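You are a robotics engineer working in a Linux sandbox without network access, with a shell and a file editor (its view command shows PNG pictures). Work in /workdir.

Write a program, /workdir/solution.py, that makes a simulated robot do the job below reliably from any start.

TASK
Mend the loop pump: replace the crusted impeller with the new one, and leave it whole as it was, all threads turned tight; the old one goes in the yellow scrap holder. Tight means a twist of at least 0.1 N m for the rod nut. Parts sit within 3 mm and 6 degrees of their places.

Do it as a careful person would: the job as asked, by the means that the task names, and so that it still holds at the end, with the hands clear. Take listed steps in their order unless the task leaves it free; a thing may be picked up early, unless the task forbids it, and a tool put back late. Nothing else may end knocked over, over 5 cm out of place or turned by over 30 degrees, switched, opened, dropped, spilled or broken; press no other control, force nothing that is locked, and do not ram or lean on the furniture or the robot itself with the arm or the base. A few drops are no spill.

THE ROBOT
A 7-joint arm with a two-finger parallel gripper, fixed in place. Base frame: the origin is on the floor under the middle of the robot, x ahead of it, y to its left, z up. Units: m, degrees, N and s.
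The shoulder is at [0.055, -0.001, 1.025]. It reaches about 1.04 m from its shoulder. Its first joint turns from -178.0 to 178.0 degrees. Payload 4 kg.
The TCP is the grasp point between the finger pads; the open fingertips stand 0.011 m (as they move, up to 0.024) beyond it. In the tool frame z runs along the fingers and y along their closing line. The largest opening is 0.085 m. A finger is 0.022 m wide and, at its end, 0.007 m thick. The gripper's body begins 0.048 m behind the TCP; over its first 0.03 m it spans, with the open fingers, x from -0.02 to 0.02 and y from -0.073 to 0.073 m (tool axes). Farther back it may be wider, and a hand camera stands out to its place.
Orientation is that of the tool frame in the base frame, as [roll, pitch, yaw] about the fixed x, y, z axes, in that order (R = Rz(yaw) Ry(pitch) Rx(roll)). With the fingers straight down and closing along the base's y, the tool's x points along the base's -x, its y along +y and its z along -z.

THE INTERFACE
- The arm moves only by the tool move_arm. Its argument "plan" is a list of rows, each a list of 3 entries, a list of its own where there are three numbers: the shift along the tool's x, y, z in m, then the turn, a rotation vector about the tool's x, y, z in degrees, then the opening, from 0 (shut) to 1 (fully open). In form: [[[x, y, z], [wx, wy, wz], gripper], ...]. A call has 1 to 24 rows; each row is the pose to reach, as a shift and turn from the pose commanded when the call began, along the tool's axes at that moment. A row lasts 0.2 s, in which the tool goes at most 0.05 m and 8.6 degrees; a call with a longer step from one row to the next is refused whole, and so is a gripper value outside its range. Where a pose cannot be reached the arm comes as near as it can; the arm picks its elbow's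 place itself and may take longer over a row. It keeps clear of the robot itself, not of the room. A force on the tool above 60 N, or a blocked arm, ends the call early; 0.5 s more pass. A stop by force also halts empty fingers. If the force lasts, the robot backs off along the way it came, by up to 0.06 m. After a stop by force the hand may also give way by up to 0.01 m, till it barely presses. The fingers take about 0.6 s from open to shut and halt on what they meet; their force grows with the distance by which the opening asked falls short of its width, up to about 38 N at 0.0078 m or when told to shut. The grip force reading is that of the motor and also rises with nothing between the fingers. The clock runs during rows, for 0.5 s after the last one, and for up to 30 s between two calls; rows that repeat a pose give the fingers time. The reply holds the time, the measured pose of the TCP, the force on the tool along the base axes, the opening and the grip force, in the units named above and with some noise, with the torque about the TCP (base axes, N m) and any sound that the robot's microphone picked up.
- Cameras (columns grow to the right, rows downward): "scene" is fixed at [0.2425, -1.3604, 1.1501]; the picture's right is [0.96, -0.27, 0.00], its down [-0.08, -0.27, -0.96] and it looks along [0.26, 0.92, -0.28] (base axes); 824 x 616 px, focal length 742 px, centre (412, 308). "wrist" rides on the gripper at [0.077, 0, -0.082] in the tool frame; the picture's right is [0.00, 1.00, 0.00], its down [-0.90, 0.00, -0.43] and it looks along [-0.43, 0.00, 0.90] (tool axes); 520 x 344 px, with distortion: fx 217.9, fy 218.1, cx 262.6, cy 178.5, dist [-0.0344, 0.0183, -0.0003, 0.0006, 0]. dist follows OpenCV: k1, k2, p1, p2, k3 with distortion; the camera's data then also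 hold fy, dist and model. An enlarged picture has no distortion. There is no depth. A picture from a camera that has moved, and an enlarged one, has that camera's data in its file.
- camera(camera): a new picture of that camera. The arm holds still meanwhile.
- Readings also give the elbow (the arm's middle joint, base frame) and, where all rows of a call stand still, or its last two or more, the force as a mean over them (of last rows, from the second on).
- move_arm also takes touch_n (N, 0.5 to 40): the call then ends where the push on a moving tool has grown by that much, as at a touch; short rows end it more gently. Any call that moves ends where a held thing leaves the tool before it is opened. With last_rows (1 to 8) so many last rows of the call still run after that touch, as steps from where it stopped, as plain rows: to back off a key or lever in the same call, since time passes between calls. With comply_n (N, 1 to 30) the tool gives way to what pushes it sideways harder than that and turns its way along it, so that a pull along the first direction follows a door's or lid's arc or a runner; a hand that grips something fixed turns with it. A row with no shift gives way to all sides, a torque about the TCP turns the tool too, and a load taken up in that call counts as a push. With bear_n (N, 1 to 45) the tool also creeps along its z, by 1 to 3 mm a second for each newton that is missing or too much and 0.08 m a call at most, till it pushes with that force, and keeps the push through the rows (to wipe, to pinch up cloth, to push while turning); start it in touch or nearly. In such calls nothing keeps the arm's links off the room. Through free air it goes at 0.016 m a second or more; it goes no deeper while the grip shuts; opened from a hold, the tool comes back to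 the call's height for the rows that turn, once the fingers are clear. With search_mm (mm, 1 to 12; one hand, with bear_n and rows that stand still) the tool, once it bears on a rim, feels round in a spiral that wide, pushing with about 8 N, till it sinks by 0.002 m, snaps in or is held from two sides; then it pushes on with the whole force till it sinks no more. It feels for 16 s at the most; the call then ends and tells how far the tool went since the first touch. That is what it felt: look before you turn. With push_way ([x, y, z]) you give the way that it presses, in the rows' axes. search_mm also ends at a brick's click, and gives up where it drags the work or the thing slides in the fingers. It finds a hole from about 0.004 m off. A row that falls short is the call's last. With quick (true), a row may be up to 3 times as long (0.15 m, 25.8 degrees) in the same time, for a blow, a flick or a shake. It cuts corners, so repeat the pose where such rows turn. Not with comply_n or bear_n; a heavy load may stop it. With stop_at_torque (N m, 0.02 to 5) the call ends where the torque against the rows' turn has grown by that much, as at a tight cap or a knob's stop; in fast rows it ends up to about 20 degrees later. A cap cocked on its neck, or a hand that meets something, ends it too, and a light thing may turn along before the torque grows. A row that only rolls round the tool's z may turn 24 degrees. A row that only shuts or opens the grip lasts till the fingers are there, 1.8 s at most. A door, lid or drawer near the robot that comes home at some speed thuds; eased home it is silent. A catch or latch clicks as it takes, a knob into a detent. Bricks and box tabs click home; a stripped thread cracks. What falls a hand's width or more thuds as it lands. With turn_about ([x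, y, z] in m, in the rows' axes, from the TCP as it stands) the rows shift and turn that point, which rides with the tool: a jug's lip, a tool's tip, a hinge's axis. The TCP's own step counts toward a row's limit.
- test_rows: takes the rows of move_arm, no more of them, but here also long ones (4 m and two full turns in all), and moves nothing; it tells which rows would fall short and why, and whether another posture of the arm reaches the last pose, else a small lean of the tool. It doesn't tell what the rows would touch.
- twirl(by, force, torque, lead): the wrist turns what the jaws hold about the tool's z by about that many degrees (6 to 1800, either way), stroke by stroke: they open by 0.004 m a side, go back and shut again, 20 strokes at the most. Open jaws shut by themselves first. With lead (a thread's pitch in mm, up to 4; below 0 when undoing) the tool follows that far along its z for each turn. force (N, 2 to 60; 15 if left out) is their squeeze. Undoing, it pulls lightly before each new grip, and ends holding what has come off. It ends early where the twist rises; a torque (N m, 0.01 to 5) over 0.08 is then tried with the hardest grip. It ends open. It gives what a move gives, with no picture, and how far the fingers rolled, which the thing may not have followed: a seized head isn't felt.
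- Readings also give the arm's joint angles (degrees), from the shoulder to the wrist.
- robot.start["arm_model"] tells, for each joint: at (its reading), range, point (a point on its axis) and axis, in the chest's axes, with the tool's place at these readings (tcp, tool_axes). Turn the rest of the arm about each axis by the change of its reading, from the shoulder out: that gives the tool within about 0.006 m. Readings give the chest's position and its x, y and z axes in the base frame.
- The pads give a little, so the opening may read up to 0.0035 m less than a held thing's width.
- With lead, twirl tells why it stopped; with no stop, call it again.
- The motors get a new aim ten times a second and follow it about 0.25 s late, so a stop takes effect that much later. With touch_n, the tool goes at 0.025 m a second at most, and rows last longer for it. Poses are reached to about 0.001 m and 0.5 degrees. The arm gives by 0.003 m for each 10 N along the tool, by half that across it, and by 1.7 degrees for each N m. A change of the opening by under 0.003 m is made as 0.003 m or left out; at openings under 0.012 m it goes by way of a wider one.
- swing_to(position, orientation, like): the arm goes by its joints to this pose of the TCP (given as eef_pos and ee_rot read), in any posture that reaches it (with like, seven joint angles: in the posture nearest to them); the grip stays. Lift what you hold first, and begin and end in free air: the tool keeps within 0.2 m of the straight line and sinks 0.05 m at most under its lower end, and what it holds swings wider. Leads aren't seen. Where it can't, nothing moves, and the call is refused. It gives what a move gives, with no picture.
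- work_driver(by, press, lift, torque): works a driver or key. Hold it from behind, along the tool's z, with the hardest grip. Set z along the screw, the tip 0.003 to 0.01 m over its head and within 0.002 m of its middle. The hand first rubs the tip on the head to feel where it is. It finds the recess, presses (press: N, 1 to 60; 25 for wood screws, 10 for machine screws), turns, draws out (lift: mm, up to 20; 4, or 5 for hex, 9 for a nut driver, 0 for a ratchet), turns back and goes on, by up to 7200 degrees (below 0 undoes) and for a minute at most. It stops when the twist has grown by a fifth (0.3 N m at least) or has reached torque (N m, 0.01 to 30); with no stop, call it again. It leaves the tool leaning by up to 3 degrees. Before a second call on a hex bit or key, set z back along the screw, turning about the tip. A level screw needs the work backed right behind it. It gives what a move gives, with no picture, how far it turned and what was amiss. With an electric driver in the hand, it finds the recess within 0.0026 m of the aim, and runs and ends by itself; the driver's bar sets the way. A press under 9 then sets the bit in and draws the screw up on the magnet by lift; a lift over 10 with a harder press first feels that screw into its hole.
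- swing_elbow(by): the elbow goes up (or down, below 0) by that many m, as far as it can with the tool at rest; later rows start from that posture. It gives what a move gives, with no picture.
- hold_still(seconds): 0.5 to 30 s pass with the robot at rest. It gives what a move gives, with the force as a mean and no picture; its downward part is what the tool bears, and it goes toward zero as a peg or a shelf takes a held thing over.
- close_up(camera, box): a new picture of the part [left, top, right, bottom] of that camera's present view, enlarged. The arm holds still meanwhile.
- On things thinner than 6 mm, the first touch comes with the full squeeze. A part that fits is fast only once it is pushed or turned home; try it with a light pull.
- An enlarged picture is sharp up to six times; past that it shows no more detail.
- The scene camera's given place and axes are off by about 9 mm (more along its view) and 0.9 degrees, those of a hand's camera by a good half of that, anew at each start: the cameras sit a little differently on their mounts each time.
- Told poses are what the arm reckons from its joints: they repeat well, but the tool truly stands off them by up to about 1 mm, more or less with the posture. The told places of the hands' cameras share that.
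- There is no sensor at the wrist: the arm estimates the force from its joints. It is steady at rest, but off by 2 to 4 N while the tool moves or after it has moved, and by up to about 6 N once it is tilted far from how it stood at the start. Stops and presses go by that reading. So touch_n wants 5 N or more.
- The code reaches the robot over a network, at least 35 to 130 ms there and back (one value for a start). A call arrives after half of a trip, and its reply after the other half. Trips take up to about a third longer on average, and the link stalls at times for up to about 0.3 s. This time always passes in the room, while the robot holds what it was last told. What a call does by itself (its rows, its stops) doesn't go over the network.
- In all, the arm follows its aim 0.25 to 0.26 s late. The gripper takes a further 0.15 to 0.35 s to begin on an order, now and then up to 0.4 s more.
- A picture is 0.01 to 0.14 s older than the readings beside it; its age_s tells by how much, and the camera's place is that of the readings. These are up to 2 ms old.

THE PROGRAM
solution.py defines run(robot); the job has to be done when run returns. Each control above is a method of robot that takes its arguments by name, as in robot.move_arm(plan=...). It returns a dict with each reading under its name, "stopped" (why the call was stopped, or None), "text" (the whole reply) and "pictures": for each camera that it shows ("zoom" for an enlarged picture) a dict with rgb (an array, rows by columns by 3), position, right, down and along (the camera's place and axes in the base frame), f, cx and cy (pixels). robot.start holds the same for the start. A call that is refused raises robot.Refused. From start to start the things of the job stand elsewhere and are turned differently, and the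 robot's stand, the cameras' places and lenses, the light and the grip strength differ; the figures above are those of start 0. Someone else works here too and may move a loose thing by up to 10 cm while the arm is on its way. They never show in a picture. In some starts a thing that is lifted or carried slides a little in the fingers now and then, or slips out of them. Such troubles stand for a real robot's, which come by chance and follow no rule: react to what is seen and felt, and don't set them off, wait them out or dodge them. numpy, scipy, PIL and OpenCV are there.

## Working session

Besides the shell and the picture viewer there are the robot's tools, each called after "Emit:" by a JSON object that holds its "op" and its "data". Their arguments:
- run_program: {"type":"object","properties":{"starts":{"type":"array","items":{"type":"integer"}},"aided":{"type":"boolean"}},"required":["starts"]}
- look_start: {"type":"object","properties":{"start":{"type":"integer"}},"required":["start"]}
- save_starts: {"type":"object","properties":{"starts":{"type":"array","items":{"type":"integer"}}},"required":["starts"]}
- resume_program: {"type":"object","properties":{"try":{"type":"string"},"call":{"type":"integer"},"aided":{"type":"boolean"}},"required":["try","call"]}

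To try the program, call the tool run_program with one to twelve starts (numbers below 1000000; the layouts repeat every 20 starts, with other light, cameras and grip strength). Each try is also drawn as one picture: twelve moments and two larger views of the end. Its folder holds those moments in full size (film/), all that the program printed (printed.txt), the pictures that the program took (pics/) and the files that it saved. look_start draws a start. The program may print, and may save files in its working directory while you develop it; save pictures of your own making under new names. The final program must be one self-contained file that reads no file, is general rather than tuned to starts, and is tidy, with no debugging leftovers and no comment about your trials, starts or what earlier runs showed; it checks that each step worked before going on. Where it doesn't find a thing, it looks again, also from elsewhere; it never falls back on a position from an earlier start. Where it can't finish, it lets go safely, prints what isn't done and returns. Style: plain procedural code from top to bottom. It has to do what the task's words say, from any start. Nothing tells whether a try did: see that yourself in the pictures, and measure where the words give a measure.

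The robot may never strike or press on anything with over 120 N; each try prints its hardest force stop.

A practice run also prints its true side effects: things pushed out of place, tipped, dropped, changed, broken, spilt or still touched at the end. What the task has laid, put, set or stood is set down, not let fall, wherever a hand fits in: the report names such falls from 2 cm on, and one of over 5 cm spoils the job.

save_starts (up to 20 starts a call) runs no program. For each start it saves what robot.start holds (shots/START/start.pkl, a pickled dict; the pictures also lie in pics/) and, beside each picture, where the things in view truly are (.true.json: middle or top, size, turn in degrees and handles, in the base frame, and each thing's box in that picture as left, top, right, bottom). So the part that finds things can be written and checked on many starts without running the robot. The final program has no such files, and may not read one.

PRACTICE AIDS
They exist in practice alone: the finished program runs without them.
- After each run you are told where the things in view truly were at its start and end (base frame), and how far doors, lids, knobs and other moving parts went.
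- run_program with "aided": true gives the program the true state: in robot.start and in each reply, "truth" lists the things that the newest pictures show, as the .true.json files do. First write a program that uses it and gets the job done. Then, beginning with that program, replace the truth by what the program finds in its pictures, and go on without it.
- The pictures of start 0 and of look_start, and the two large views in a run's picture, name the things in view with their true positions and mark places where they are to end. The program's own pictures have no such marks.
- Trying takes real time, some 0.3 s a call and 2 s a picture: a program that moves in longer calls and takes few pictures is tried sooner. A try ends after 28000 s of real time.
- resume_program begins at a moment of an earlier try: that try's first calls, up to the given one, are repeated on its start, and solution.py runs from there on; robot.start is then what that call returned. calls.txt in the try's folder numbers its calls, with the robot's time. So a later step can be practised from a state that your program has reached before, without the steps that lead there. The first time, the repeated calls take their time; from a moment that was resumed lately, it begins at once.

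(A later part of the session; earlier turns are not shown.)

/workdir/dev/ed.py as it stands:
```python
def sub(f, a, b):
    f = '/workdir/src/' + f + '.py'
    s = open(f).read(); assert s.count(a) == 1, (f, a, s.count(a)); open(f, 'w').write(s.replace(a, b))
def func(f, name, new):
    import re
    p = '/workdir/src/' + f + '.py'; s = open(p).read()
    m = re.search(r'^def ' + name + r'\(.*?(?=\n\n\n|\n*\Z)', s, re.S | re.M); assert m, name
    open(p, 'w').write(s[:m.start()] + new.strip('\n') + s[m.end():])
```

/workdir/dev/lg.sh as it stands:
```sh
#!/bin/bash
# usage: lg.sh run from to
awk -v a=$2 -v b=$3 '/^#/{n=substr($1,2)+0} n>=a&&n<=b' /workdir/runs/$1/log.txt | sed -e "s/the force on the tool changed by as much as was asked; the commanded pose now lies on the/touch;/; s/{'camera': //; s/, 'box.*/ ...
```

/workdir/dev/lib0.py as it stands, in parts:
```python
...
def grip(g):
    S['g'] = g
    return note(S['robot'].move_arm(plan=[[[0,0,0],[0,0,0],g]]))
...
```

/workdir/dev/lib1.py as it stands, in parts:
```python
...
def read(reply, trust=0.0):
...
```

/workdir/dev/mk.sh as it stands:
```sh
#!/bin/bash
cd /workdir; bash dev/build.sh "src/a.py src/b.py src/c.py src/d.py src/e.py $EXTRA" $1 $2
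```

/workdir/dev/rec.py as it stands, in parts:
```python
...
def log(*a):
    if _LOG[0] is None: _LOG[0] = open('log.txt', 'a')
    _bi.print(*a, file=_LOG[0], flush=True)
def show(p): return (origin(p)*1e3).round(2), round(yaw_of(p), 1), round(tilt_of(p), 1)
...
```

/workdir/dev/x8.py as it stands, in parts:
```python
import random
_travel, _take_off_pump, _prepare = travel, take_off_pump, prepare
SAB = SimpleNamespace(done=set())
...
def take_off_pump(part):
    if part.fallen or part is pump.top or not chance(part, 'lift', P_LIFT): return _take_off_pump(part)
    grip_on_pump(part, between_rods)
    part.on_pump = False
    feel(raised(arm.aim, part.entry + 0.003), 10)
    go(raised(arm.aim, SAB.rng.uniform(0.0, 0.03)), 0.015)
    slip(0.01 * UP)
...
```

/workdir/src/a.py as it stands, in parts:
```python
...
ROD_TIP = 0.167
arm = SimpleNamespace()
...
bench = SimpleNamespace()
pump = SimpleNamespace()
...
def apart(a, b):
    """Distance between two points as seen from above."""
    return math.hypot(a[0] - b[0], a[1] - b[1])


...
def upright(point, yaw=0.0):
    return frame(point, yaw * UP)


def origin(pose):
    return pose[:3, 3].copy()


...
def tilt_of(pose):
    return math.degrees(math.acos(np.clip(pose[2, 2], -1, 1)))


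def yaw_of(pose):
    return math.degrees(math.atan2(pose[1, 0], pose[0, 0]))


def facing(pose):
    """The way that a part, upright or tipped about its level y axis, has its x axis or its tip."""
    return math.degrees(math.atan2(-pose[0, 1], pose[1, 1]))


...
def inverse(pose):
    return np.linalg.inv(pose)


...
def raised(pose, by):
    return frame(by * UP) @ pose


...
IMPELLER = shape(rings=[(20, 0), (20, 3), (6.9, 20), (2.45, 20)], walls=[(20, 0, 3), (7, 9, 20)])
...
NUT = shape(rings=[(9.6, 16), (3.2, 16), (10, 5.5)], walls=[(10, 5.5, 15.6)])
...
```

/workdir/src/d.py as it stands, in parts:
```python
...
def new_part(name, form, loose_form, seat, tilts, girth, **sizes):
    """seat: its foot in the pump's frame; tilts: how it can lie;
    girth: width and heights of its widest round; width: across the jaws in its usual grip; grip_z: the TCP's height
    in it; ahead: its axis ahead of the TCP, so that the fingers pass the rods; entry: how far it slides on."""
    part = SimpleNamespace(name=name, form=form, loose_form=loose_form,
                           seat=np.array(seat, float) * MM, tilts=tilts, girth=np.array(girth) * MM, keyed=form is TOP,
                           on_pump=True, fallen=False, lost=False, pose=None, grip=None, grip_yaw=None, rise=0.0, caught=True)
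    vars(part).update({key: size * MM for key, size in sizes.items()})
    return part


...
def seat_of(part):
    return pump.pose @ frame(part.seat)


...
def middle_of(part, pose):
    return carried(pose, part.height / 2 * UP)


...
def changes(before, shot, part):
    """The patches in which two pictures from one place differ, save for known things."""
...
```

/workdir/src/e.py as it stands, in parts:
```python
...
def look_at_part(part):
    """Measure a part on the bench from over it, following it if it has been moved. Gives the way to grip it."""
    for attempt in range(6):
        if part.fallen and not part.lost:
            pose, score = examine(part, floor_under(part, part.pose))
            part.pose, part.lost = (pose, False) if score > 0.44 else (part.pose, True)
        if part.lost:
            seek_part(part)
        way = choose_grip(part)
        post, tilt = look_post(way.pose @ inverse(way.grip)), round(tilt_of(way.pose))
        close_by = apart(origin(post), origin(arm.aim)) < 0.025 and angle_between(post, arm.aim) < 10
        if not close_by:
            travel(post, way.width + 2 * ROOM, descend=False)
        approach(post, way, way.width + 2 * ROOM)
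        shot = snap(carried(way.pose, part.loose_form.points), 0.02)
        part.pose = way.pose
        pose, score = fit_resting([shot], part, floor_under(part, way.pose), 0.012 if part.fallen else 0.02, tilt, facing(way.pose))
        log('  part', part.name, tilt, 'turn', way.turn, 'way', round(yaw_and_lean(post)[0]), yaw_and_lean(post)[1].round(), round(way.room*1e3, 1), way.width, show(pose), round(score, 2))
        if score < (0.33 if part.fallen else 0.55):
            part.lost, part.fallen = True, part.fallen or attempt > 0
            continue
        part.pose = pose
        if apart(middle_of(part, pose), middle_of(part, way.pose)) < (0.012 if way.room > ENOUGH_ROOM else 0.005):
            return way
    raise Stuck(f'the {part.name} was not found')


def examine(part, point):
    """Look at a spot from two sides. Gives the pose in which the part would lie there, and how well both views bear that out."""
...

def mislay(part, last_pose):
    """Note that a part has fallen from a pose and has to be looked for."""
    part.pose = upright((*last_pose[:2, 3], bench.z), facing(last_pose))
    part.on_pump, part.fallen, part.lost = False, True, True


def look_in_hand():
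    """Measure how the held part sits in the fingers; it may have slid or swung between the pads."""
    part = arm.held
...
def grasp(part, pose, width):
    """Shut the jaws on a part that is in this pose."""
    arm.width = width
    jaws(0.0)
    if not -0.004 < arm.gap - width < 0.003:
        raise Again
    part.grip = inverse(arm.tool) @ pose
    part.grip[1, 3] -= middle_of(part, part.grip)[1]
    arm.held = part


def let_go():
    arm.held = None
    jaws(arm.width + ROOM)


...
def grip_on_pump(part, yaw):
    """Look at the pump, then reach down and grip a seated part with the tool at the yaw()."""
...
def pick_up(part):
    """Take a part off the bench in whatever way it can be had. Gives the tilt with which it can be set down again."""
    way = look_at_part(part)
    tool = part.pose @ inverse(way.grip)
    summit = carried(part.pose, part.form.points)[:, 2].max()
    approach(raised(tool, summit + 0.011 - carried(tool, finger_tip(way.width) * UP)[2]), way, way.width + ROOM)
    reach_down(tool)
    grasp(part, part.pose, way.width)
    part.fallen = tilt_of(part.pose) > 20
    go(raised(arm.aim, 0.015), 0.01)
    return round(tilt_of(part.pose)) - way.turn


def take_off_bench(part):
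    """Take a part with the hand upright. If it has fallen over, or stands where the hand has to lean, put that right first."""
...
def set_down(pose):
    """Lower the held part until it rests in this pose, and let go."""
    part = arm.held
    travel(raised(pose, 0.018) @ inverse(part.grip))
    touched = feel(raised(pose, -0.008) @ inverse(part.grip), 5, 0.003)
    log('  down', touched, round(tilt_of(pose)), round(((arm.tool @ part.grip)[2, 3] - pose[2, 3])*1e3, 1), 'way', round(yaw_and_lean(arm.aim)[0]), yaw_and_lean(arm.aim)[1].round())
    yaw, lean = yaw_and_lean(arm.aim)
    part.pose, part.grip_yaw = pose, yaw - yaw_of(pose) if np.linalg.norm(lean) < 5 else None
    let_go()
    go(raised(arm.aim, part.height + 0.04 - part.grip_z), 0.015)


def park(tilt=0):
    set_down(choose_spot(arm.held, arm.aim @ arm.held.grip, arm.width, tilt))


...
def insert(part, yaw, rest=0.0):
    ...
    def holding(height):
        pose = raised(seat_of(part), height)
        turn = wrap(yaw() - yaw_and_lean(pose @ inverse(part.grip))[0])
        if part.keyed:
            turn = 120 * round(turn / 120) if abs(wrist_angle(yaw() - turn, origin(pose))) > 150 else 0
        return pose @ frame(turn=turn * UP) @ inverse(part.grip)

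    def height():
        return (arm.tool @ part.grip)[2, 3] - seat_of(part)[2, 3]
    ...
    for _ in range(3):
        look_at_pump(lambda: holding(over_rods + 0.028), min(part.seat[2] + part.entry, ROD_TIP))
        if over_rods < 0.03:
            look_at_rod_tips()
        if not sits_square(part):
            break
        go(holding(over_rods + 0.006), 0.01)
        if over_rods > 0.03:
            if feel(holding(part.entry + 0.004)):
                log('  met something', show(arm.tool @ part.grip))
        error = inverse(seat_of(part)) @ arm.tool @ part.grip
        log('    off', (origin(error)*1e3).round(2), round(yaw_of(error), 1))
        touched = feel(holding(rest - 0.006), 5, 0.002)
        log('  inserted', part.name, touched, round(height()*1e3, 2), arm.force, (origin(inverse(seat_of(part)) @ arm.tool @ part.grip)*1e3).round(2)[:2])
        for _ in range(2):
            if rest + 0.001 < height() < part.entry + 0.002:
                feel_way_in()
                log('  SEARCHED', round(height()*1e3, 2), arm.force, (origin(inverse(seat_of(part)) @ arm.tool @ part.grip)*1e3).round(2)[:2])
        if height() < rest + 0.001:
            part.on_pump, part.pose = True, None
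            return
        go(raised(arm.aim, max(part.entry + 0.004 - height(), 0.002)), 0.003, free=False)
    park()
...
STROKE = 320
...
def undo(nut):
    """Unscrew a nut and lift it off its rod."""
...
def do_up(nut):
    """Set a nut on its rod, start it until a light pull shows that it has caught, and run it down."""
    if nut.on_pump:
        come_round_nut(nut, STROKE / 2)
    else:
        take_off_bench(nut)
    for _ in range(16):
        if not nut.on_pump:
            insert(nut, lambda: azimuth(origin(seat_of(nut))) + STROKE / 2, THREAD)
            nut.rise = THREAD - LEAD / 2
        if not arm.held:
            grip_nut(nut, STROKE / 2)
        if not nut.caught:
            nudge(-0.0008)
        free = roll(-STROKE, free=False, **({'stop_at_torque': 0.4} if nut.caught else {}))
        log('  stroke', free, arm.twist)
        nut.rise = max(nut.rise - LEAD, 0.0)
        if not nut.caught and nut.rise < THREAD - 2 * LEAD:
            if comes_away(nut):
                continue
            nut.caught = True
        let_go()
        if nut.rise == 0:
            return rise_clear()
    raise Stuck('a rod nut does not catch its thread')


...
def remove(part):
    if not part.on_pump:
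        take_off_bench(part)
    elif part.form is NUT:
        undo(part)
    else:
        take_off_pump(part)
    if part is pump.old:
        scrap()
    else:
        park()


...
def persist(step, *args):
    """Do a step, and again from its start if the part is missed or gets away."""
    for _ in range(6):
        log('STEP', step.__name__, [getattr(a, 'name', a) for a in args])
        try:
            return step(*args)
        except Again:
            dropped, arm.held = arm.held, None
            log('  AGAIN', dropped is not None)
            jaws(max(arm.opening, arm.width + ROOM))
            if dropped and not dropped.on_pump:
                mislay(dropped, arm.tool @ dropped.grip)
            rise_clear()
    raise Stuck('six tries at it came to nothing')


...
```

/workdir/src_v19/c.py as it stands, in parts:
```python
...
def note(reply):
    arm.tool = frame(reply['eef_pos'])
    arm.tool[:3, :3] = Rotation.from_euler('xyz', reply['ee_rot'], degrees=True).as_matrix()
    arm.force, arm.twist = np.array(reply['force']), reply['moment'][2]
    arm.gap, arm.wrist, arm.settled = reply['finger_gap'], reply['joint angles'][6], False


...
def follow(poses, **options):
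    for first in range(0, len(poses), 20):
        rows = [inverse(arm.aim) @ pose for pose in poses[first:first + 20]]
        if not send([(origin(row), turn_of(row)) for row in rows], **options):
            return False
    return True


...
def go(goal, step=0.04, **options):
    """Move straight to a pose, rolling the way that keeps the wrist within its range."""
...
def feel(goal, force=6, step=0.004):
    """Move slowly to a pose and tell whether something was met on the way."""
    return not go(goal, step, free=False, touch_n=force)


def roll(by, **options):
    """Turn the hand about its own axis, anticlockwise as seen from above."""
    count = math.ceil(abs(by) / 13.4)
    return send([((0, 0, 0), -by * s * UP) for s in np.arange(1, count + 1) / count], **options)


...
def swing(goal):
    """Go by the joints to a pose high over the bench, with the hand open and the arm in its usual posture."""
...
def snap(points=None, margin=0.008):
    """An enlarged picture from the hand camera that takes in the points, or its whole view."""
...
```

```bash
cd /workdir && grep -B3 -A2 "lift met" runs/*/log.txt | grep -v '      T ' | cut -c1-200 | head -30; echo; grep -c "met something (" runs/0[12]*/log.txt | grep -v ':0'; grep -h "  down False" runs/0[12]*/log.txt | wc -l; grep -h "  down True" runs/0[12]*/log.txt | wc -l; grep -h "stroke False" runs/02*/log.txt | head; cat dev/rec.py dev/build.sh
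```

```text
runs/020_start32/log.txt-#316 move_ t637.5 0.2863 -0.4816 0.925 | -179.9 0.2 -80.7 F 1.5 -0.6 1.4 Mz -0.09 g 0.0421 0.1 j7 -48.3 {'touch_n': 6} 
runs/020_start32/log.txt-#317 move_ t639.3 0.286 -0.4818 0.9253 | 179.9 0.0 -80.9 F 1.6 -0.6 1.0 Mz -0.11 g 0.0185 44.9 j7 -48.6  
runs/020_start32/log.txt-#318 move_ t640.5 0.286 -0.4818 0.9251 | 179.9 0.0 -80.9 F 1.1 0.0 0.8 Mz -0.15 g 0.0185 44.8 j7 -48.5 {'touch_n': 10} ["stopped in row 3: the force on the tool changed by as 
runs/020_start32/log.txt:  lift met something
runs/020_start32/log.txt-#319 move_ t642.3 0.2862 -0.4818 0.9455 | 179.9 0.0 -80.9 F 0.4 0.1 0.1 Mz -0.06 g 0.0185 45.1 j7 -47.3  
runs/020_start32/log.txt-#320 move_ t643.2 0.2849 -0.4816 0.9768 | 179.9 0.0 -80.9 F 1.1 0.8 -0.7 Mz -0.03 g 0.0185 44.8 j7 -45.9  

0
357
  stroke False -0.18
  stroke False -0.19
  stroke False 0.15
  stroke False -0.14
  stroke False 0.03
  stroke False -0.07
  stroke False -0.18
  stroke False 0.0
  stroke False 0.15
  stroke False 0.13

# ---------------------------------------------------------------- development harness
import pickle as _pk, os as _os, time as _time, traceback as _tb, builtins as _bi
_LOG = [None]
def log(*a):
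    if _LOG[0] is None: _LOG[0] = open('log.txt', 'a')
    _bi.print(*a, file=_LOG[0], flush=True)
def show(p): return (origin(p)*1e3).round(2), round(yaw_of(p), 1), round(tilt_of(p), 1)
np.set_printoptions(suppress=True)
def _pack(r):
    r = dict(r)
    r['pictures'] = {k: dict(p, rgb=cv2.imencode('.png', p['rgb'])[1]) for k, p in r.get('pictures', {}).items()}
    return r
def _unpack(r):
    r = dict(r)
    r['pictures'] = {k: dict(p, rgb=cv2.imdecode(p['rgb'], 1)) for k, p in r['pictures'].items()}
    return r
def load_rec(path):
    out = []
    with open(path, 'rb') as f:
        while True:
            try: out.append(_pk.load(f))
            except EOFError: return out
_STD = ('clock','eef_pos','ee_rot','force','moment','finger_gap','grasp_force','joint angles','elbow','chest position','chest axes',"joints allow a turn about the tool's z of",'mean force','stops so far')
class Break(BaseException): pass
class Rec:
    def __init__(self, robot, replay=None, upto=0):
        self.robot, self.Refused, self.n = robot, robot.Refused, 0
        self.old = load_rec(replay)[:upto+1] if replay else []
        self.f = open('rec.pkl', 'wb')
        first = self.old[0] if self.old else ('start', {}, _pack(robot.start))
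        _pk.dump(first, self.f)
        self.start = _unpack(first[2])
    def __getattr__(self, name):
        def call(**kw):
            if self.n + 1 == len(self.old) and 'after' in globals() and not self.__dict__.get('broke'):
                self.broke = True; raise Break()
            self.n += 1
            if self.n < len(self.old):
                item = self.old[self.n]
                if item[0] != name: raise RuntimeError(f'replay differs at {self.n}: {item[0]} / {name}')
            else:
                try: item = (name, kw, _pack(getattr(self.robot, name)(**kw)))
                except self.Refused as e: item = (name, kw, str(e))
            _pk.dump(item, self.f); self.f.flush()
            if isinstance(item[2], str):
                log(f'#{self.n} {name} REFUSED', item[2]); raise self.Refused(item[2])
            r = _unpack(item[2])
            opts = {k: v for k, v in kw.items() if k not in ('plan', 'like')}
            if name in ('camera', 'close_up'):
                log(f'#{self.n} {name}', opts)
                for t in r.get('truth', []):
                    if 'tilt' in t and t['name'] not in ('leaflet',):
                        key = (t['name'], tuple(t['centre']), t['yaw'], t['tilt'])
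                        if key not in self.__dict__.setdefault('told', set()):
                            self.told.add(key); log('      T', t['name'], t['centre'], 'yaw', t['yaw'], 'tilt', t['tilt'], t['foot_top_z'])
            elif 'eef_pos' in r:
                extra = [l for l in r['text'].split('\n') if l.split(':')[0] not in _STD]
                log(f"#{self.n} {name[:5]} t{r['clock']}", *r['eef_pos'], '|', *r['ee_rot'], 'F', *r['force'], 'Mz', r['moment'][2], 'g', r['finger_gap'], r['grasp_force'], 'j7', r['joint angles'][6], opts or '', extra or '')
            else: log(f'#{self.n} {name}', r['text'])
            return r
        return call
_run = run
def run(robot):
    t = _time.process_time()
    try:
        try: _run(Rec(robot, *REPLAY))
        except Break: log('--- after'); after()
    except Exception:
        log(_tb.format_exc())
    log('cpu', _time.process_time() - t)
#!/bin/bash
# usage: build.sh "file1 file2" [replay_try upto]
cd /workdir
cat $1 dev/rec.py > solution.py
if [ -n "$2" ]; then echo "REPLAY = ('/workdir/runs/$2/rec.pkl', $3)" >> solution.py; else echo "REPLAY = ()" >> solution.py; fi
python3 -m py_compile solution.py && date
```

```bash
cd /workdir && bash dev/lg.sh 020_start32 305 321 210 | grep -v '      T '; grep -h -A1 "'touch_n': 10" runs/020*/log.txt | grep touch_n | awk '{print $(NF>25?26:NF)}' | sort | uniq -c
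```

```text
#305 t615.7 0.4413 -0.1426 1.0077 | -179.8 0.1 -164.3 F 2.1 -1.0 -0.3 Mz 0.01 g 0.0853 0.2 j7 -158.9  
#306 hold_ t616.8 0.4416 -0.1424 1.0077 | -179.9 0.0 -164.1 F 1.9 -0.8 -0.1 Mz 0.02 g 0.0853 0.2 j7 -158.7 {'seconds': 0.5} 
#307 close_up 'wrist'
#308 t621.7 0.5953 -0.0975 1.0078 | -179.8 0.2 -0.5 F -0.4 -0.1 0.8 Mz -0.05 g 0.0853 0.0 j7 -22.0  
#309 t622.7 0.6105 -0.0923 1.0073 | 180.0 0.0 16.0 F 0.3 0.6 -0.3 Mz 0.06 g 0.0853 0.0 j7 -5.7  
#310 hold_ t623.9 0.6105 -0.0926 1.0077 | 179.9 -0.1 15.9 F 0.0 0.3 0.5 Mz 0.05 g 0.0853 0.2 j7 -5.9 {'seconds': 0.5} 
#311 close_up 'wrist'
  seek [ 0.526 -0.118  0.748] (array([ 515.71, -121.3 ,  749.83]), -103.1, 90.0) 0.11
  ON PUMP?
#312 t632.7 0.286 -0.4819 0.9645 | -179.7 0.4 -80.9 F 1.6 1.4 -0.7 Mz -0.03 g 0.0853 0.1 j7 -46.1  
#313 hold_ t633.9 0.2861 -0.4822 0.9648 | -179.9 0.2 -80.7 F 2.1 1.2 -0.6 Mz -0.04 g 0.0853 0.1 j7 -46.1 {'seconds': 0.5} 
#314 close_up 'wrist'
  pump (array([ 316.94, -456.75,  739.83]), -20.9, 0.0) 0.66
#315 t635.9 0.2861 -0.4817 0.9444 | -179.9 0.2 -80.7 F 0.5 0.7 -0.2 Mz -0.12 g 0.0421 0.2 j7 -47.6  
#316 t637.5 0.2863 -0.4816 0.925 | -179.9 0.2 -80.7 F 1.5 -0.6 1.4 Mz -0.09 g 0.0421 0.1 j7 -48.3 {'touch_n': 6} 
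#317 t639.3 0.286 -0.4818 0.9253 | 179.9 0.0 -80.9 F 1.6 -0.6 1.0 Mz -0.11 g 0.0185 44.9 j7 -48.6  
#318 t640.5 0.286 -0.4818 0.9251 | 179.9 0.0 -80.9 F 1.1 0.0 0.8 Mz -0.15 g 0.0185 44.8 j7 -48.5 {'touch_n': 10} ["stopped in row 3: touch; row's line, as far along as the tool got"]
  lift met something
#319 t642.3 0.2862 -0.4818 0.9455 | 179.9 0.0 -80.9 F 0.4 0.1 0.1 Mz -0.06 g 0.0185 45.1 j7 -47.3  
#320 t643.2 0.2849 -0.4816 0.9768 | 179.9 0.0 -80.9 F 1.1 0.8 -0.7 Mz -0.03 g 0.0185 44.8 j7 -45.9  
#321 t648.2 0.32 -0.3301 0.9773 | 179.7 -0.1 59.0 F 0.9 0.4 -2.3 Mz -0.03 g 0.0185 45.1 j7 56.7  
     48 10}
      1 row
```

```bash
cd /workdir && bash dev/lg.sh 020_start32 236 256 230 | grep -v "      T [^r]" | head -60;  bash dev/lg.sh 020_start32 257 330 230 | grep "      T \(rod\|loop\)"
```

```text
#236 t467.6 0.2855 -0.4825 0.9285 | -179.9 0.1 135.0 F -0.6 -1.1 -0.2 Mz 0.02 g 0.0317 0.1 j7 -137.9  
#237 hold_ t468.8 0.2861 -0.4823 0.9287 | -179.9 0.1 135.3 F -0.4 -0.7 0.1 Mz -0.02 g 0.0317 0.0 j7 -137.7 {'seconds': 0.5} 
#238 close_up 'wrist'
      T rod nut [0.286, -0.482, 0.91] yaw 28.0 tilt 0 [0.902, 0.918]
  nut [ 286.19 -482.09  902.39] 0.77 rise 3.56 seen 3.21 moved [-0.39  0.06]
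#239 t469.8 0.2863 -0.4825 0.9297 | -179.9 0.1 135.3 F 0.0 -0.7 -0.8 Mz -0.03 g 0.0317 0.1 j7 -137.7  
#240 t471.1 0.2865 -0.4824 0.9299 | -179.9 0.1 135.3 F 0.5 -0.2 -0.4 Mz -0.03 g 0.0185 45.0 j7 -137.7  
#241 t476.7 0.2866 -0.4823 0.9305 | 180.0 0.1 95.3 F 0.6 -0.3 3.8 Mz -0.03 g 0.0185 44.2 j7 138.3  
#242 t477.6 0.2866 -0.4823 0.9305 | 180.0 0.1 95.3 F 0.9 -0.9 -0.4 Mz -0.05 g 0.0185 44.8 j7 138.4  
  pull 0.0
#243 t478.4 0.2866 -0.4823 0.9305 | 180.0 0.1 95.3 F 0.3 -0.1 2.9 Mz -0.04 g 0.0185 45.1 j7 138.3  
#244 t479.6 0.2861 -0.4823 0.9296 | 180.0 0.1 95.3 F 0.5 0.5 0.9 Mz -0.04 g 0.0317 0.1 j7 138.3  
#245 t485.4 0.286 -0.4828 0.9298 | -179.9 0.1 134.9 F -0.3 0.5 0.7 Mz -0.01 g 0.0317 0.0 j7 -138.0  
#246 hold_ t486.5 0.2862 -0.4826 0.9293 | -180.0 0.0 135.2 F -0.1 0.6 0.9 Mz -0.05 g 0.0317 0.1 j7 -137.8 {'seconds': 0.5} 
#247 close_up 'wrist'
      T rod nut [0.286, -0.482, 0.911] yaw -17.0 tilt 0 [0.903, 0.919]
  nut [ 286.14 -482.05  903.1 ] 0.76 rise 4.27 seen 3.82 moved [-0.05  0.04]
#248 t487.6 0.2864 -0.4828 0.9303 | -180.0 0.0 135.2 F -0.1 0.4 0.3 Mz 0.01 g 0.0317 0.0 j7 -137.9  
#249 t489.0 0.2865 -0.4825 0.9304 | -179.9 0.0 135.2 F -2.3 -0.7 0.4 Mz 0.01 g 0.0185 44.5 j7 -138.0  
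#250 t494.7 0.2865 -0.4822 0.9309 | -179.8 0.0 95.3 F -0.8 0.4 3.5 Mz -0.02 g 0.0185 44.8 j7 138.4  
#251 t495.7 0.2864 -0.4824 0.9322 | -179.8 0.0 95.3 F 0.6 -0.7 0.5 Mz -0.04 g 0.0185 45.0 j7 138.4  
  pull 1.3
#252 t497.1 0.2866 -0.4818 0.9475 | -179.8 0.0 95.2 F 2.7 -0.2 -0.1 Mz 0.06 g 0.0 36.5 j7 139.0  ['stopped in row 4: the held thing left the tool; the commanded pose is now the measured one']
  AGAIN True
#253 t498.5 0.2865 -0.4818 0.9475 | -179.8 0.0 95.2 F 2.6 -0.1 0.0 Mz 0.05 g 0.0307 0.0 j7 139.0  
#254 t499.4 0.2863 -0.4817 0.958 | -179.8 0.1 95.2 F 0.8 -0.3 -0.4 Mz 0.11 g 0.0307 0.0 j7 139.4  
STEP remove ['rod nut']
#255 t500.9 0.2863 -0.4818 1.0197 | -179.7 0.1 95.2 F 0.8 0.2 -0.2 Mz 0.04 g 0.0853 0.0 j7 141.8  
#256 swing t508.4 0.3473 -0.5119 1.0742 | 179.9 -22.9 -60.7 F -0.8 -0.9 -1.1 Mz -0.08 g 0.0853 0.0 j7 7.5 {'position': [0.3474293239405565, -0.5119294830324767, 1.0743531261189316], 'orientation': [180.0, -22.999999999999993, -60.
      T rod nut [0.286, -0.482, 0.912] yaw -62.0 tilt 0 [0.904, 0.92]
      T loop pump [0.311, -0.458, 0.823] yaw -110.0 tilt 0 [0.74, 0.906]
      T rod nut [0.321, -0.33, 0.748] yaw 82.0 tilt 0 [0.74, 0.756]
```

```bash
cd /workdir && grep -h "  down True" runs/0[12]*/log.txt | awk '{print $3, ($4<0? int($4-0.5): int($4+0.5))}' | sort -k1,1n -k2,2n | uniq -c | tr '\n' ';'; echo; grep -h "  inserted" runs/02*/log.txt | awk '{print $2,$3,$4, int($5*2+100.5)/2-50}' | sort | uniq -c | tr '\n' ';'
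```

```text
      1 -0.7427854516146581 0;      1 -0.742490789793715 0;      1 -0.7148633412311645 0;      1 -0.6602025034430081 0;      1 -0.5461337501552199 0;      1 -0.5353216870876976 0;      1 -0.4610615886441183 0;      1 -0.4504737202287723 0;      1 -0.4139642570429869 0;      1 -0.36070284035816247 0;      1 -0.3409760142011331 0;      1 -0.34070026298271827 0;      1 -0.30994565519371076 0;      1 -0.29857535751720565 0;      1 -0.2940729767549888 0;      1 -0.28688259660158977 0;      1 -0.24686563787934546 0;      1 -0.24186089675493072 0;      2 -0.22732577104411789 0;      1 -0.20179855445556782 0;      1 -0.20081598753352026 0;      1 -0.19930052681071952 0;      1 -0.19295070485647603 0;      1 -0.1900882397086745 0;      1 -0.18904153298326953 0;      1 -0.18088142944838737 0;      1 -0.10745993570093759 0;      1 -0.09985077711494039 0;      1 -0.0997323227494018 0;      1 -0.09971529674035473 0;      1 -0.09935275691086431 0;      1 -0.09903580584635918 0;      1 -0.09836497440196545 0;      1 -0.09711716523630454 0;      1 -0.09499788594513614 0;      1 -0.09257312509103333 0;      1 -0.01636673500904351 0;      1 -0.006166890315850715 0;      1 -0.001058774953155428 0;      1 -0.0010100169113291813 0;      1 -0.000494073998491551 0;      1 0 -2;     15 0 -1;    173 0 0;     29 0 1;      6 0 2;      3 0 3;      3 0 4;      1 0 5;      1 0.0006350755383799367 0;      1 0.005281652202371312 0;      1 0.006609248665356837 0;      1 0.007742173397273788 0;      1 0.009042992331620425 0;      1 0.01833372300519276 0;      1 0.03139639689286877 0;      1 0.0315284898669832 0;      1 0.08460164318513375 0;      1 0.09980192696967816 0;      1 0.09999020125273095 0;      1 0.10025770992161398 0;      1 0.10032112904712065 0;      1 0.10043918232660598 0;      1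 0.10046826021259392 0;      1 0.10052850596642404 0;      1 0.10365842950355031 0;      1 0.11192563989725901 0;      1 0.11233694008205841 0;      1 0.11336475736956064 0;      1 0.11406484599441047 0;      1 0.11976187320905662 0;      1 0.15949167251638752 0;      1 0.16510832929683694 0;      1 0.19226202435240758 0;      1 0.1926091572617139 0;      1 0.19370907651428126 0;      1 0.19895043212692087 0;      1 0.2001858632679765 0;      1 0.2005365113525448 0;      1 0.20072521823666367 0;      1 0.20263786428598163 0;      1 0.2034353593666216 0;      1 0.2072731375702963 0;      1 0.2125220450448495 0;      1 0.23897084772572796 0;      1 0.28144172066446593 0;      1 0.2878899958748127 0;      1 0.2889923448179399 0;      1 0.299723988280709 0;      1 0.30016787938780265 0;      1 0.30117310230803884 0;      1 0.36117217850939465 0;      1 0.39612489989737654 0;      1 0.3981678823545831 0;      1 0.40106269272299766 0;      1 0.4040407410144109 0;      2 0.4420834336366086 0;      1 0.4643894820729466 0;      1 0.4838662182886644 0;      1 0.48724337353278635 0;      1 0.5011670726788875 0;      1 0.5059964920169913 0;      1 0.5116980475297073 0;      1 0.5386522070429667 0;      1 0.5488862104076064 0;      1 0.5538990807604227 0;      1 0.586504871582294 0;      1 0.6185503628344247 0;      1 0.6325804957953984 0;      1 0.7009509966394711 0;      1 0.7527833266277595 0;      1 0.7651297126433088 0;      1 0.887636019765603 0;      1 0.9027303098297912 0;      1 0.9519618832756205 0;      1 1.1025252993194234 0;      1 1.1619009728193186 0;      1 4.669326980621946e-05 0;      1 48 -1;     10 90 0;      1 90 1;      1 90 6;      1 138 0;
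      1 new impeller True -0.5;     15 new impeller True 0;      1 new impeller True 12.5;      1 new impeller True 13.5;     17 pump cover True 0;      1 pump cover True 0.5;      1 reservoir top True -0.5;     11 reservoir top True 0;      1 reservoir top True 0.5;      2 reservoir top True 14;      2 reservoir top True 15;      1 reservoir top True 16.5;      6 reservoir tube True -0.5;     12 reservoir tube True 0;      2 rod nut True 3.5;      6 rod nut True 4;     26 rod nut True 4.5;     11 rod nut True 5;      2 rod nut True 7;
```

```bash
cd /workdir && cp -r src src_v23 && cat > dev/p.py <<'EOF'
from ed import *
func('e', 'seek_part', '''
def likely_spots(part):
    """The places on the bench that have changed, those of the part's size first, and then the place where it was last."""
    changed, area = [], (2 * part.radius + 0.01) * (max(2 * part.radius, part.height) + 0.01)
    for post, before in bench.lookouts:
        swing(post)
        changed += changes(before, snap(), part)
    spots = []
    for patch in sorted(changed, key=lambda patch: abs(math.log(patch.sides.prod() * patch.fill / area))):
        if all(apart(patch.middle, spot) > 0.02 for spot in spots):
            spots.append(patch.middle)
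    return [np.append(spot[:2], bench.z) for spot in spots[:9] + [origin(part.pose)]]


def seek_part(part):
    """Find a lost part on the bench, or on its seat if it fell near the pump. A place already tried in vain counts for less."""
    def worth(score, point):
        return score - 0.15 * sum(apart(point, lead) < 0.02 for lead in part.leads)
    seat, sure = origin(seat_of(part)), 0.66 if part.form is IMPELLER else 0.54
    best, found = worth(part.seat_odds, seat), None
    for spot in likely_spots(part) if best < sure else ():
        pose, score = examine(part, spot)
        log('  seek', spot.round(3), pose is not None and show(pose), round(score, 2))
        if score > 0.44 and worth(score, middle_of(part, pose)) > best:
            best, found = worth(score, middle_of(part, pose)), pose
        if best > sure:
            break
    if found is not None:
        part.leads.append(middle_of(part, found))
        part.pose, part.lost = found, False
    elif part.seat_odds > 0:
        log('  ON PUMP?')
        part.leads.append(seat)
        take_off(part)
        part.lost = False
        park()
    else:
        part.fallen = True
        raise Again
''')
func('e', 'mislay', '''
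def mislay(part, last_pose):
    """Note that a part has fallen from a pose, and how likely it is to have landed on its seat."""
    point = origin(last_pose)
    part.pose = upright((*point[:2], bench.z), facing(last_pose))
    part.on_pump, part.fallen, part.lost = False, True, True
    part.seat_odds = 0.67 if apart(point, origin(seat_of(part))) < 0.02 else 0.44 if apart(point, origin(pump.pose)) < 0.09 else -1.0
''')
sub('d', '''on_pump=True, fallen=False, lost=False, pose=None, grip=None, grip_yaw=None, rise=0.0, caught=True)''',
 '''on_pump=True, pose=None, grip=None, grip_yaw=None, rise=0.0, caught=True,
                           fallen=False, lost=False, seat_odds=-1.0, leads=[])''')
sub('e', '''    part.grip[1, 3] -= middle_of(part, part.grip)[1]
    arm.held = part
''', '''    part.grip[1, 3] -= middle_of(part, part.grip)[1]
    arm.held, part.lost, part.seat_odds, part.leads = part, False, -1.0, []
''')
sub('e', '''        take_off(part)
        part.lost = False
        park()
''', '''        take_off(part)
        park()
''')
func('e', 'take_off_pump', '''
def lift_off(part):
    """Draw a seated part up over the rods. If it holds fast, ease it back and let go."""
    grip_on_pump(part, between_rods)
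    start, part.on_pump = arm.aim, False
    if all(feel(raised(start, part.entry + 0.003), force) for force in (10, 15)):
        log('  lift met something')
        follow([start], free=False)
        part.on_pump, part.lost, part.seat_odds = not part.fallen, part.fallen, 0.44
        let_go()
        raise Again
    go(raised(arm.aim, bench.z + ROD_TIP + 0.012 - (arm.aim @ part.grip)[2, 3]), 0.015)


def take_off(part):
    if part.form is NUT:
        undo(part)
    else:
        lift_off(part)
''')
sub('e', '''    if not part.on_pump:
        take_off_bench(part)
    elif part.form is NUT:
        undo(part)
    else:
        take_off_pump(part)
''', '''    if part.on_pump:
        take_off(part)
    else:
        take_off_bench(part)
''')
sub('e', '''    way = look_at_part(part)
    tool = part.pose @ inverse(way.grip)
''', '''    way = look_at_part(part)
    part.lost = part.fallen
    tool = part.pose @ inverse(way.grip)
''')
sub('e', '''    touched = feel(raised(pose, -0.008) @ inverse(part.grip), 5, 0.003)
    log('  down', touched, ''', '''    if not any(feel(raised(pose, -depth) @ inverse(part.grip), 5, 0.003) for depth in (0.008, 0.02)):
        raise Again
    log('  down', True, ''')
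sub('e', '''            if feel(holding(part.entry + 0.004)):
                log('  met something', show(arm.tool @ part.grip))
        error = inverse(seat_of(part)) @ arm.tool @ part.grip
        log('    off', (origin(error)*1e3).round(2), round(yaw_of(error), 1))
        touched = feel(holding(rest - 0.006), 5, 0.002)
        log('  inserted', part.name, touched, ''', '''            feel(holding(part.entry + 0.004))
        feel(holding(rest - 0.006), 5, 0.002)
        log('  inserted', part.name, True, ''')
sub('e', '''        free = roll(-STROKE, free=False, **({'stop_at_torque': 0.4} if nut.caught else {}))
        log('  stroke', free, arm.twist)
''', '''        roll(-STROKE, free=False, **({'stop_at_torque': 0.4} if nut.caught else {}))
''')
sub('c', "    arm.force, arm.twist = np.array(reply['force']), reply['moment'][2]\n", "")
sub('e', "round(height()*1e3, 2), arm.force, (origin(inverse(seat_of(part)) @ arm.tool @ part.grip)*1e3).round(2)[:2])\n        for", "round(height()*1e3, 2), (origin(inverse(seat_of(part)) @ arm.tool @ part.grip)*1e3).round(2)[:2])\n        for")
sub('e', "round(height()*1e3, 2), arm.force, (origin", "round(height()*1e3, 2), (origin")
sub('e', '''    for _ in range(6):
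        log('STEP',''', '''    for _ in range(8):
        log('STEP',''')
sub('e', "six tries at it", "eight tries at it")
EOF
cd dev && python3 p.py && cd .. && grep -n "arm.force\|arm.twist\|take_off_pump" src/*.py dev/x8.py
```

```text
dev/x8.py:3:_travel, _take_off_pump, _prepare = travel, take_off_pump, prepare
dev/x8.py:19:def take_off_pump(part):
dev/x8.py:20:    if part.fallen or part is pump.top or not chance(part, 'lift', P_LIFT): return _take_off_pump(part)
```

```bash
cd /workdir && cat > dev/p.py <<'EOF'
from ed import *
sub('e', "    arm.held, part.lost, part.seat_odds, part.leads = part, False, -1.0, []\n", "    arm.held = part\n")
sub('e', "        part.on_pump, part.lost, part.seat_odds = not part.fallen, part.fallen, 0.44\n", "        part.on_pump = not part.fallen\n")
sub('e', "    part.fallen = tilt_of(part.pose) > 20\n", "    part.fallen, part.lost = tilt_of(part.pose) > 20, False\n")
sub('e', '''    part.pose, part.grip_yaw = pose, yaw - yaw_of(pose) if np.linalg.norm(lean) < 5 else None
''', '''    part.pose, part.grip_yaw = pose, yaw - yaw_of(pose) if np.linalg.norm(lean) < 5 else None
    part.lost, part.seat_odds, part.leads = False, -1.0, []
''')
EOF
cd dev && python3 p.py && cd .. && sed -i 's/_take_off_pump/_lift_off/g; s/take_off_pump/lift_off/g' dev/x8.py && EXTRA=dev/x8.py bash dev/mk.sh && cat > dev/names.py <<'EOF'
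# crude undefined-name / unused-name check
import ast, sys, builtins
src = open(sys.argv[1]).read(); tree = ast.parse(src)
top = set(dir(builtins))
for n in tree.body:
    if isinstance(n, (ast.FunctionDef, ast.ClassDef)): top.add(n.name)
    elif isinstance(n, (ast.Import, ast.ImportFrom)): top |= {(a.asname or a.name).split('.')[0] for a in n.names}
    else: top |= {m.id for m in ast.walk(n) if isinstance(m, ast.Name) and isinstance(m.ctx, ast.Store)}
loads = {m.id for m in ast.walk(tree) if isinstance(m, ast.Name) and isinstance(m.ctx, ast.Load)}
print('unused top:', sorted(top - set(dir(builtins)) - loads))
for n in tree.body:
    if isinstance(n, ast.FunctionDef):
        st = {m.id for m in ast.walk(n) if isinstance(m, ast.Name) and isinstance(m.ctx, ast.Store)}
        args = {m.arg for m in ast.walk(n) if isinstance(m, ast.arg)} | {m.name for m in ast.walk(n) if isinstance(m, (ast.FunctionDef, ast.ExceptHandler)) and m is not n and m.name}
        ld = {m.id for m in ast.walk(n) if isinstance(m, ast.Name) and isinstance(m.ctx, ast.Load)}
        if ld - st - args - top: print(n.name, 'UNDEFINED', ld - st - args - top)
        if (st | args) - ld - {'_'}: print(n.name, 'unused', (st | args) - ld - {'_'})
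        if (st | args) & (top - set(dir(builtins))): print(n.name, 'shadows', (st | args) & top)
sa = {m.attr for m in ast.walk(tree) if isinstance(m, ast.Attribute) and isinstance(m.ctx, ast.Store)}
la = {m.attr for m in ast.walk(tree) if isinstance(m, ast.Attribute) and isinstance(m.ctx, ast.Load)}
print('attrs never read:', sa - la)
EOF
cat src/[a-e].py | grep -v '^ *log(' > /tmp/f.py; python3 dev/names.py /tmp/f.py; awk 'length>130' /tmp/f.py | wc -l; wc -l /tmp/f.py
```

```text
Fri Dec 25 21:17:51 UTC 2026
unused top: ['run']
wrap shadows {'angle'}
heading shadows {'angle'}
yaw_and_lean shadows {'z'}
shape shadows {'z', 'x', 'r', 'y'}
on_level shadows {'z'}
blank_fingers shadows {'z', 'x', 'y'}
blank_part shadows {'z', 'y', 'r', 'x'}
patches shadows {'z', 'outline'}
hidden shadows {'x', 'r', 'y'}
outline shadows {'x', 'r', 'y'}
search shadows {'x', 'y'}
edge_marks shadows {'k'}
go shadows {'angle'}
list_parts shadows {'rod'}
turned shadows {'angle'}
around shadows {'angle'}
map_bench shadows {'x', 'y'}
calibrate shadows {'roll'}
blank_others shadows {'z'}
hand_balls shadows {'z'}
obstacles shadows {'x', 'y'}
choose_spot shadows {'x', 'y'}
look_at_pump shadows {'z'}
look_in_hand shadows {'swing'}
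between_rods shadows {'k'}
shift_pump shadows {'angle', 'k'}
attrs never read: set()
9
1508 /tmp/f.py
```

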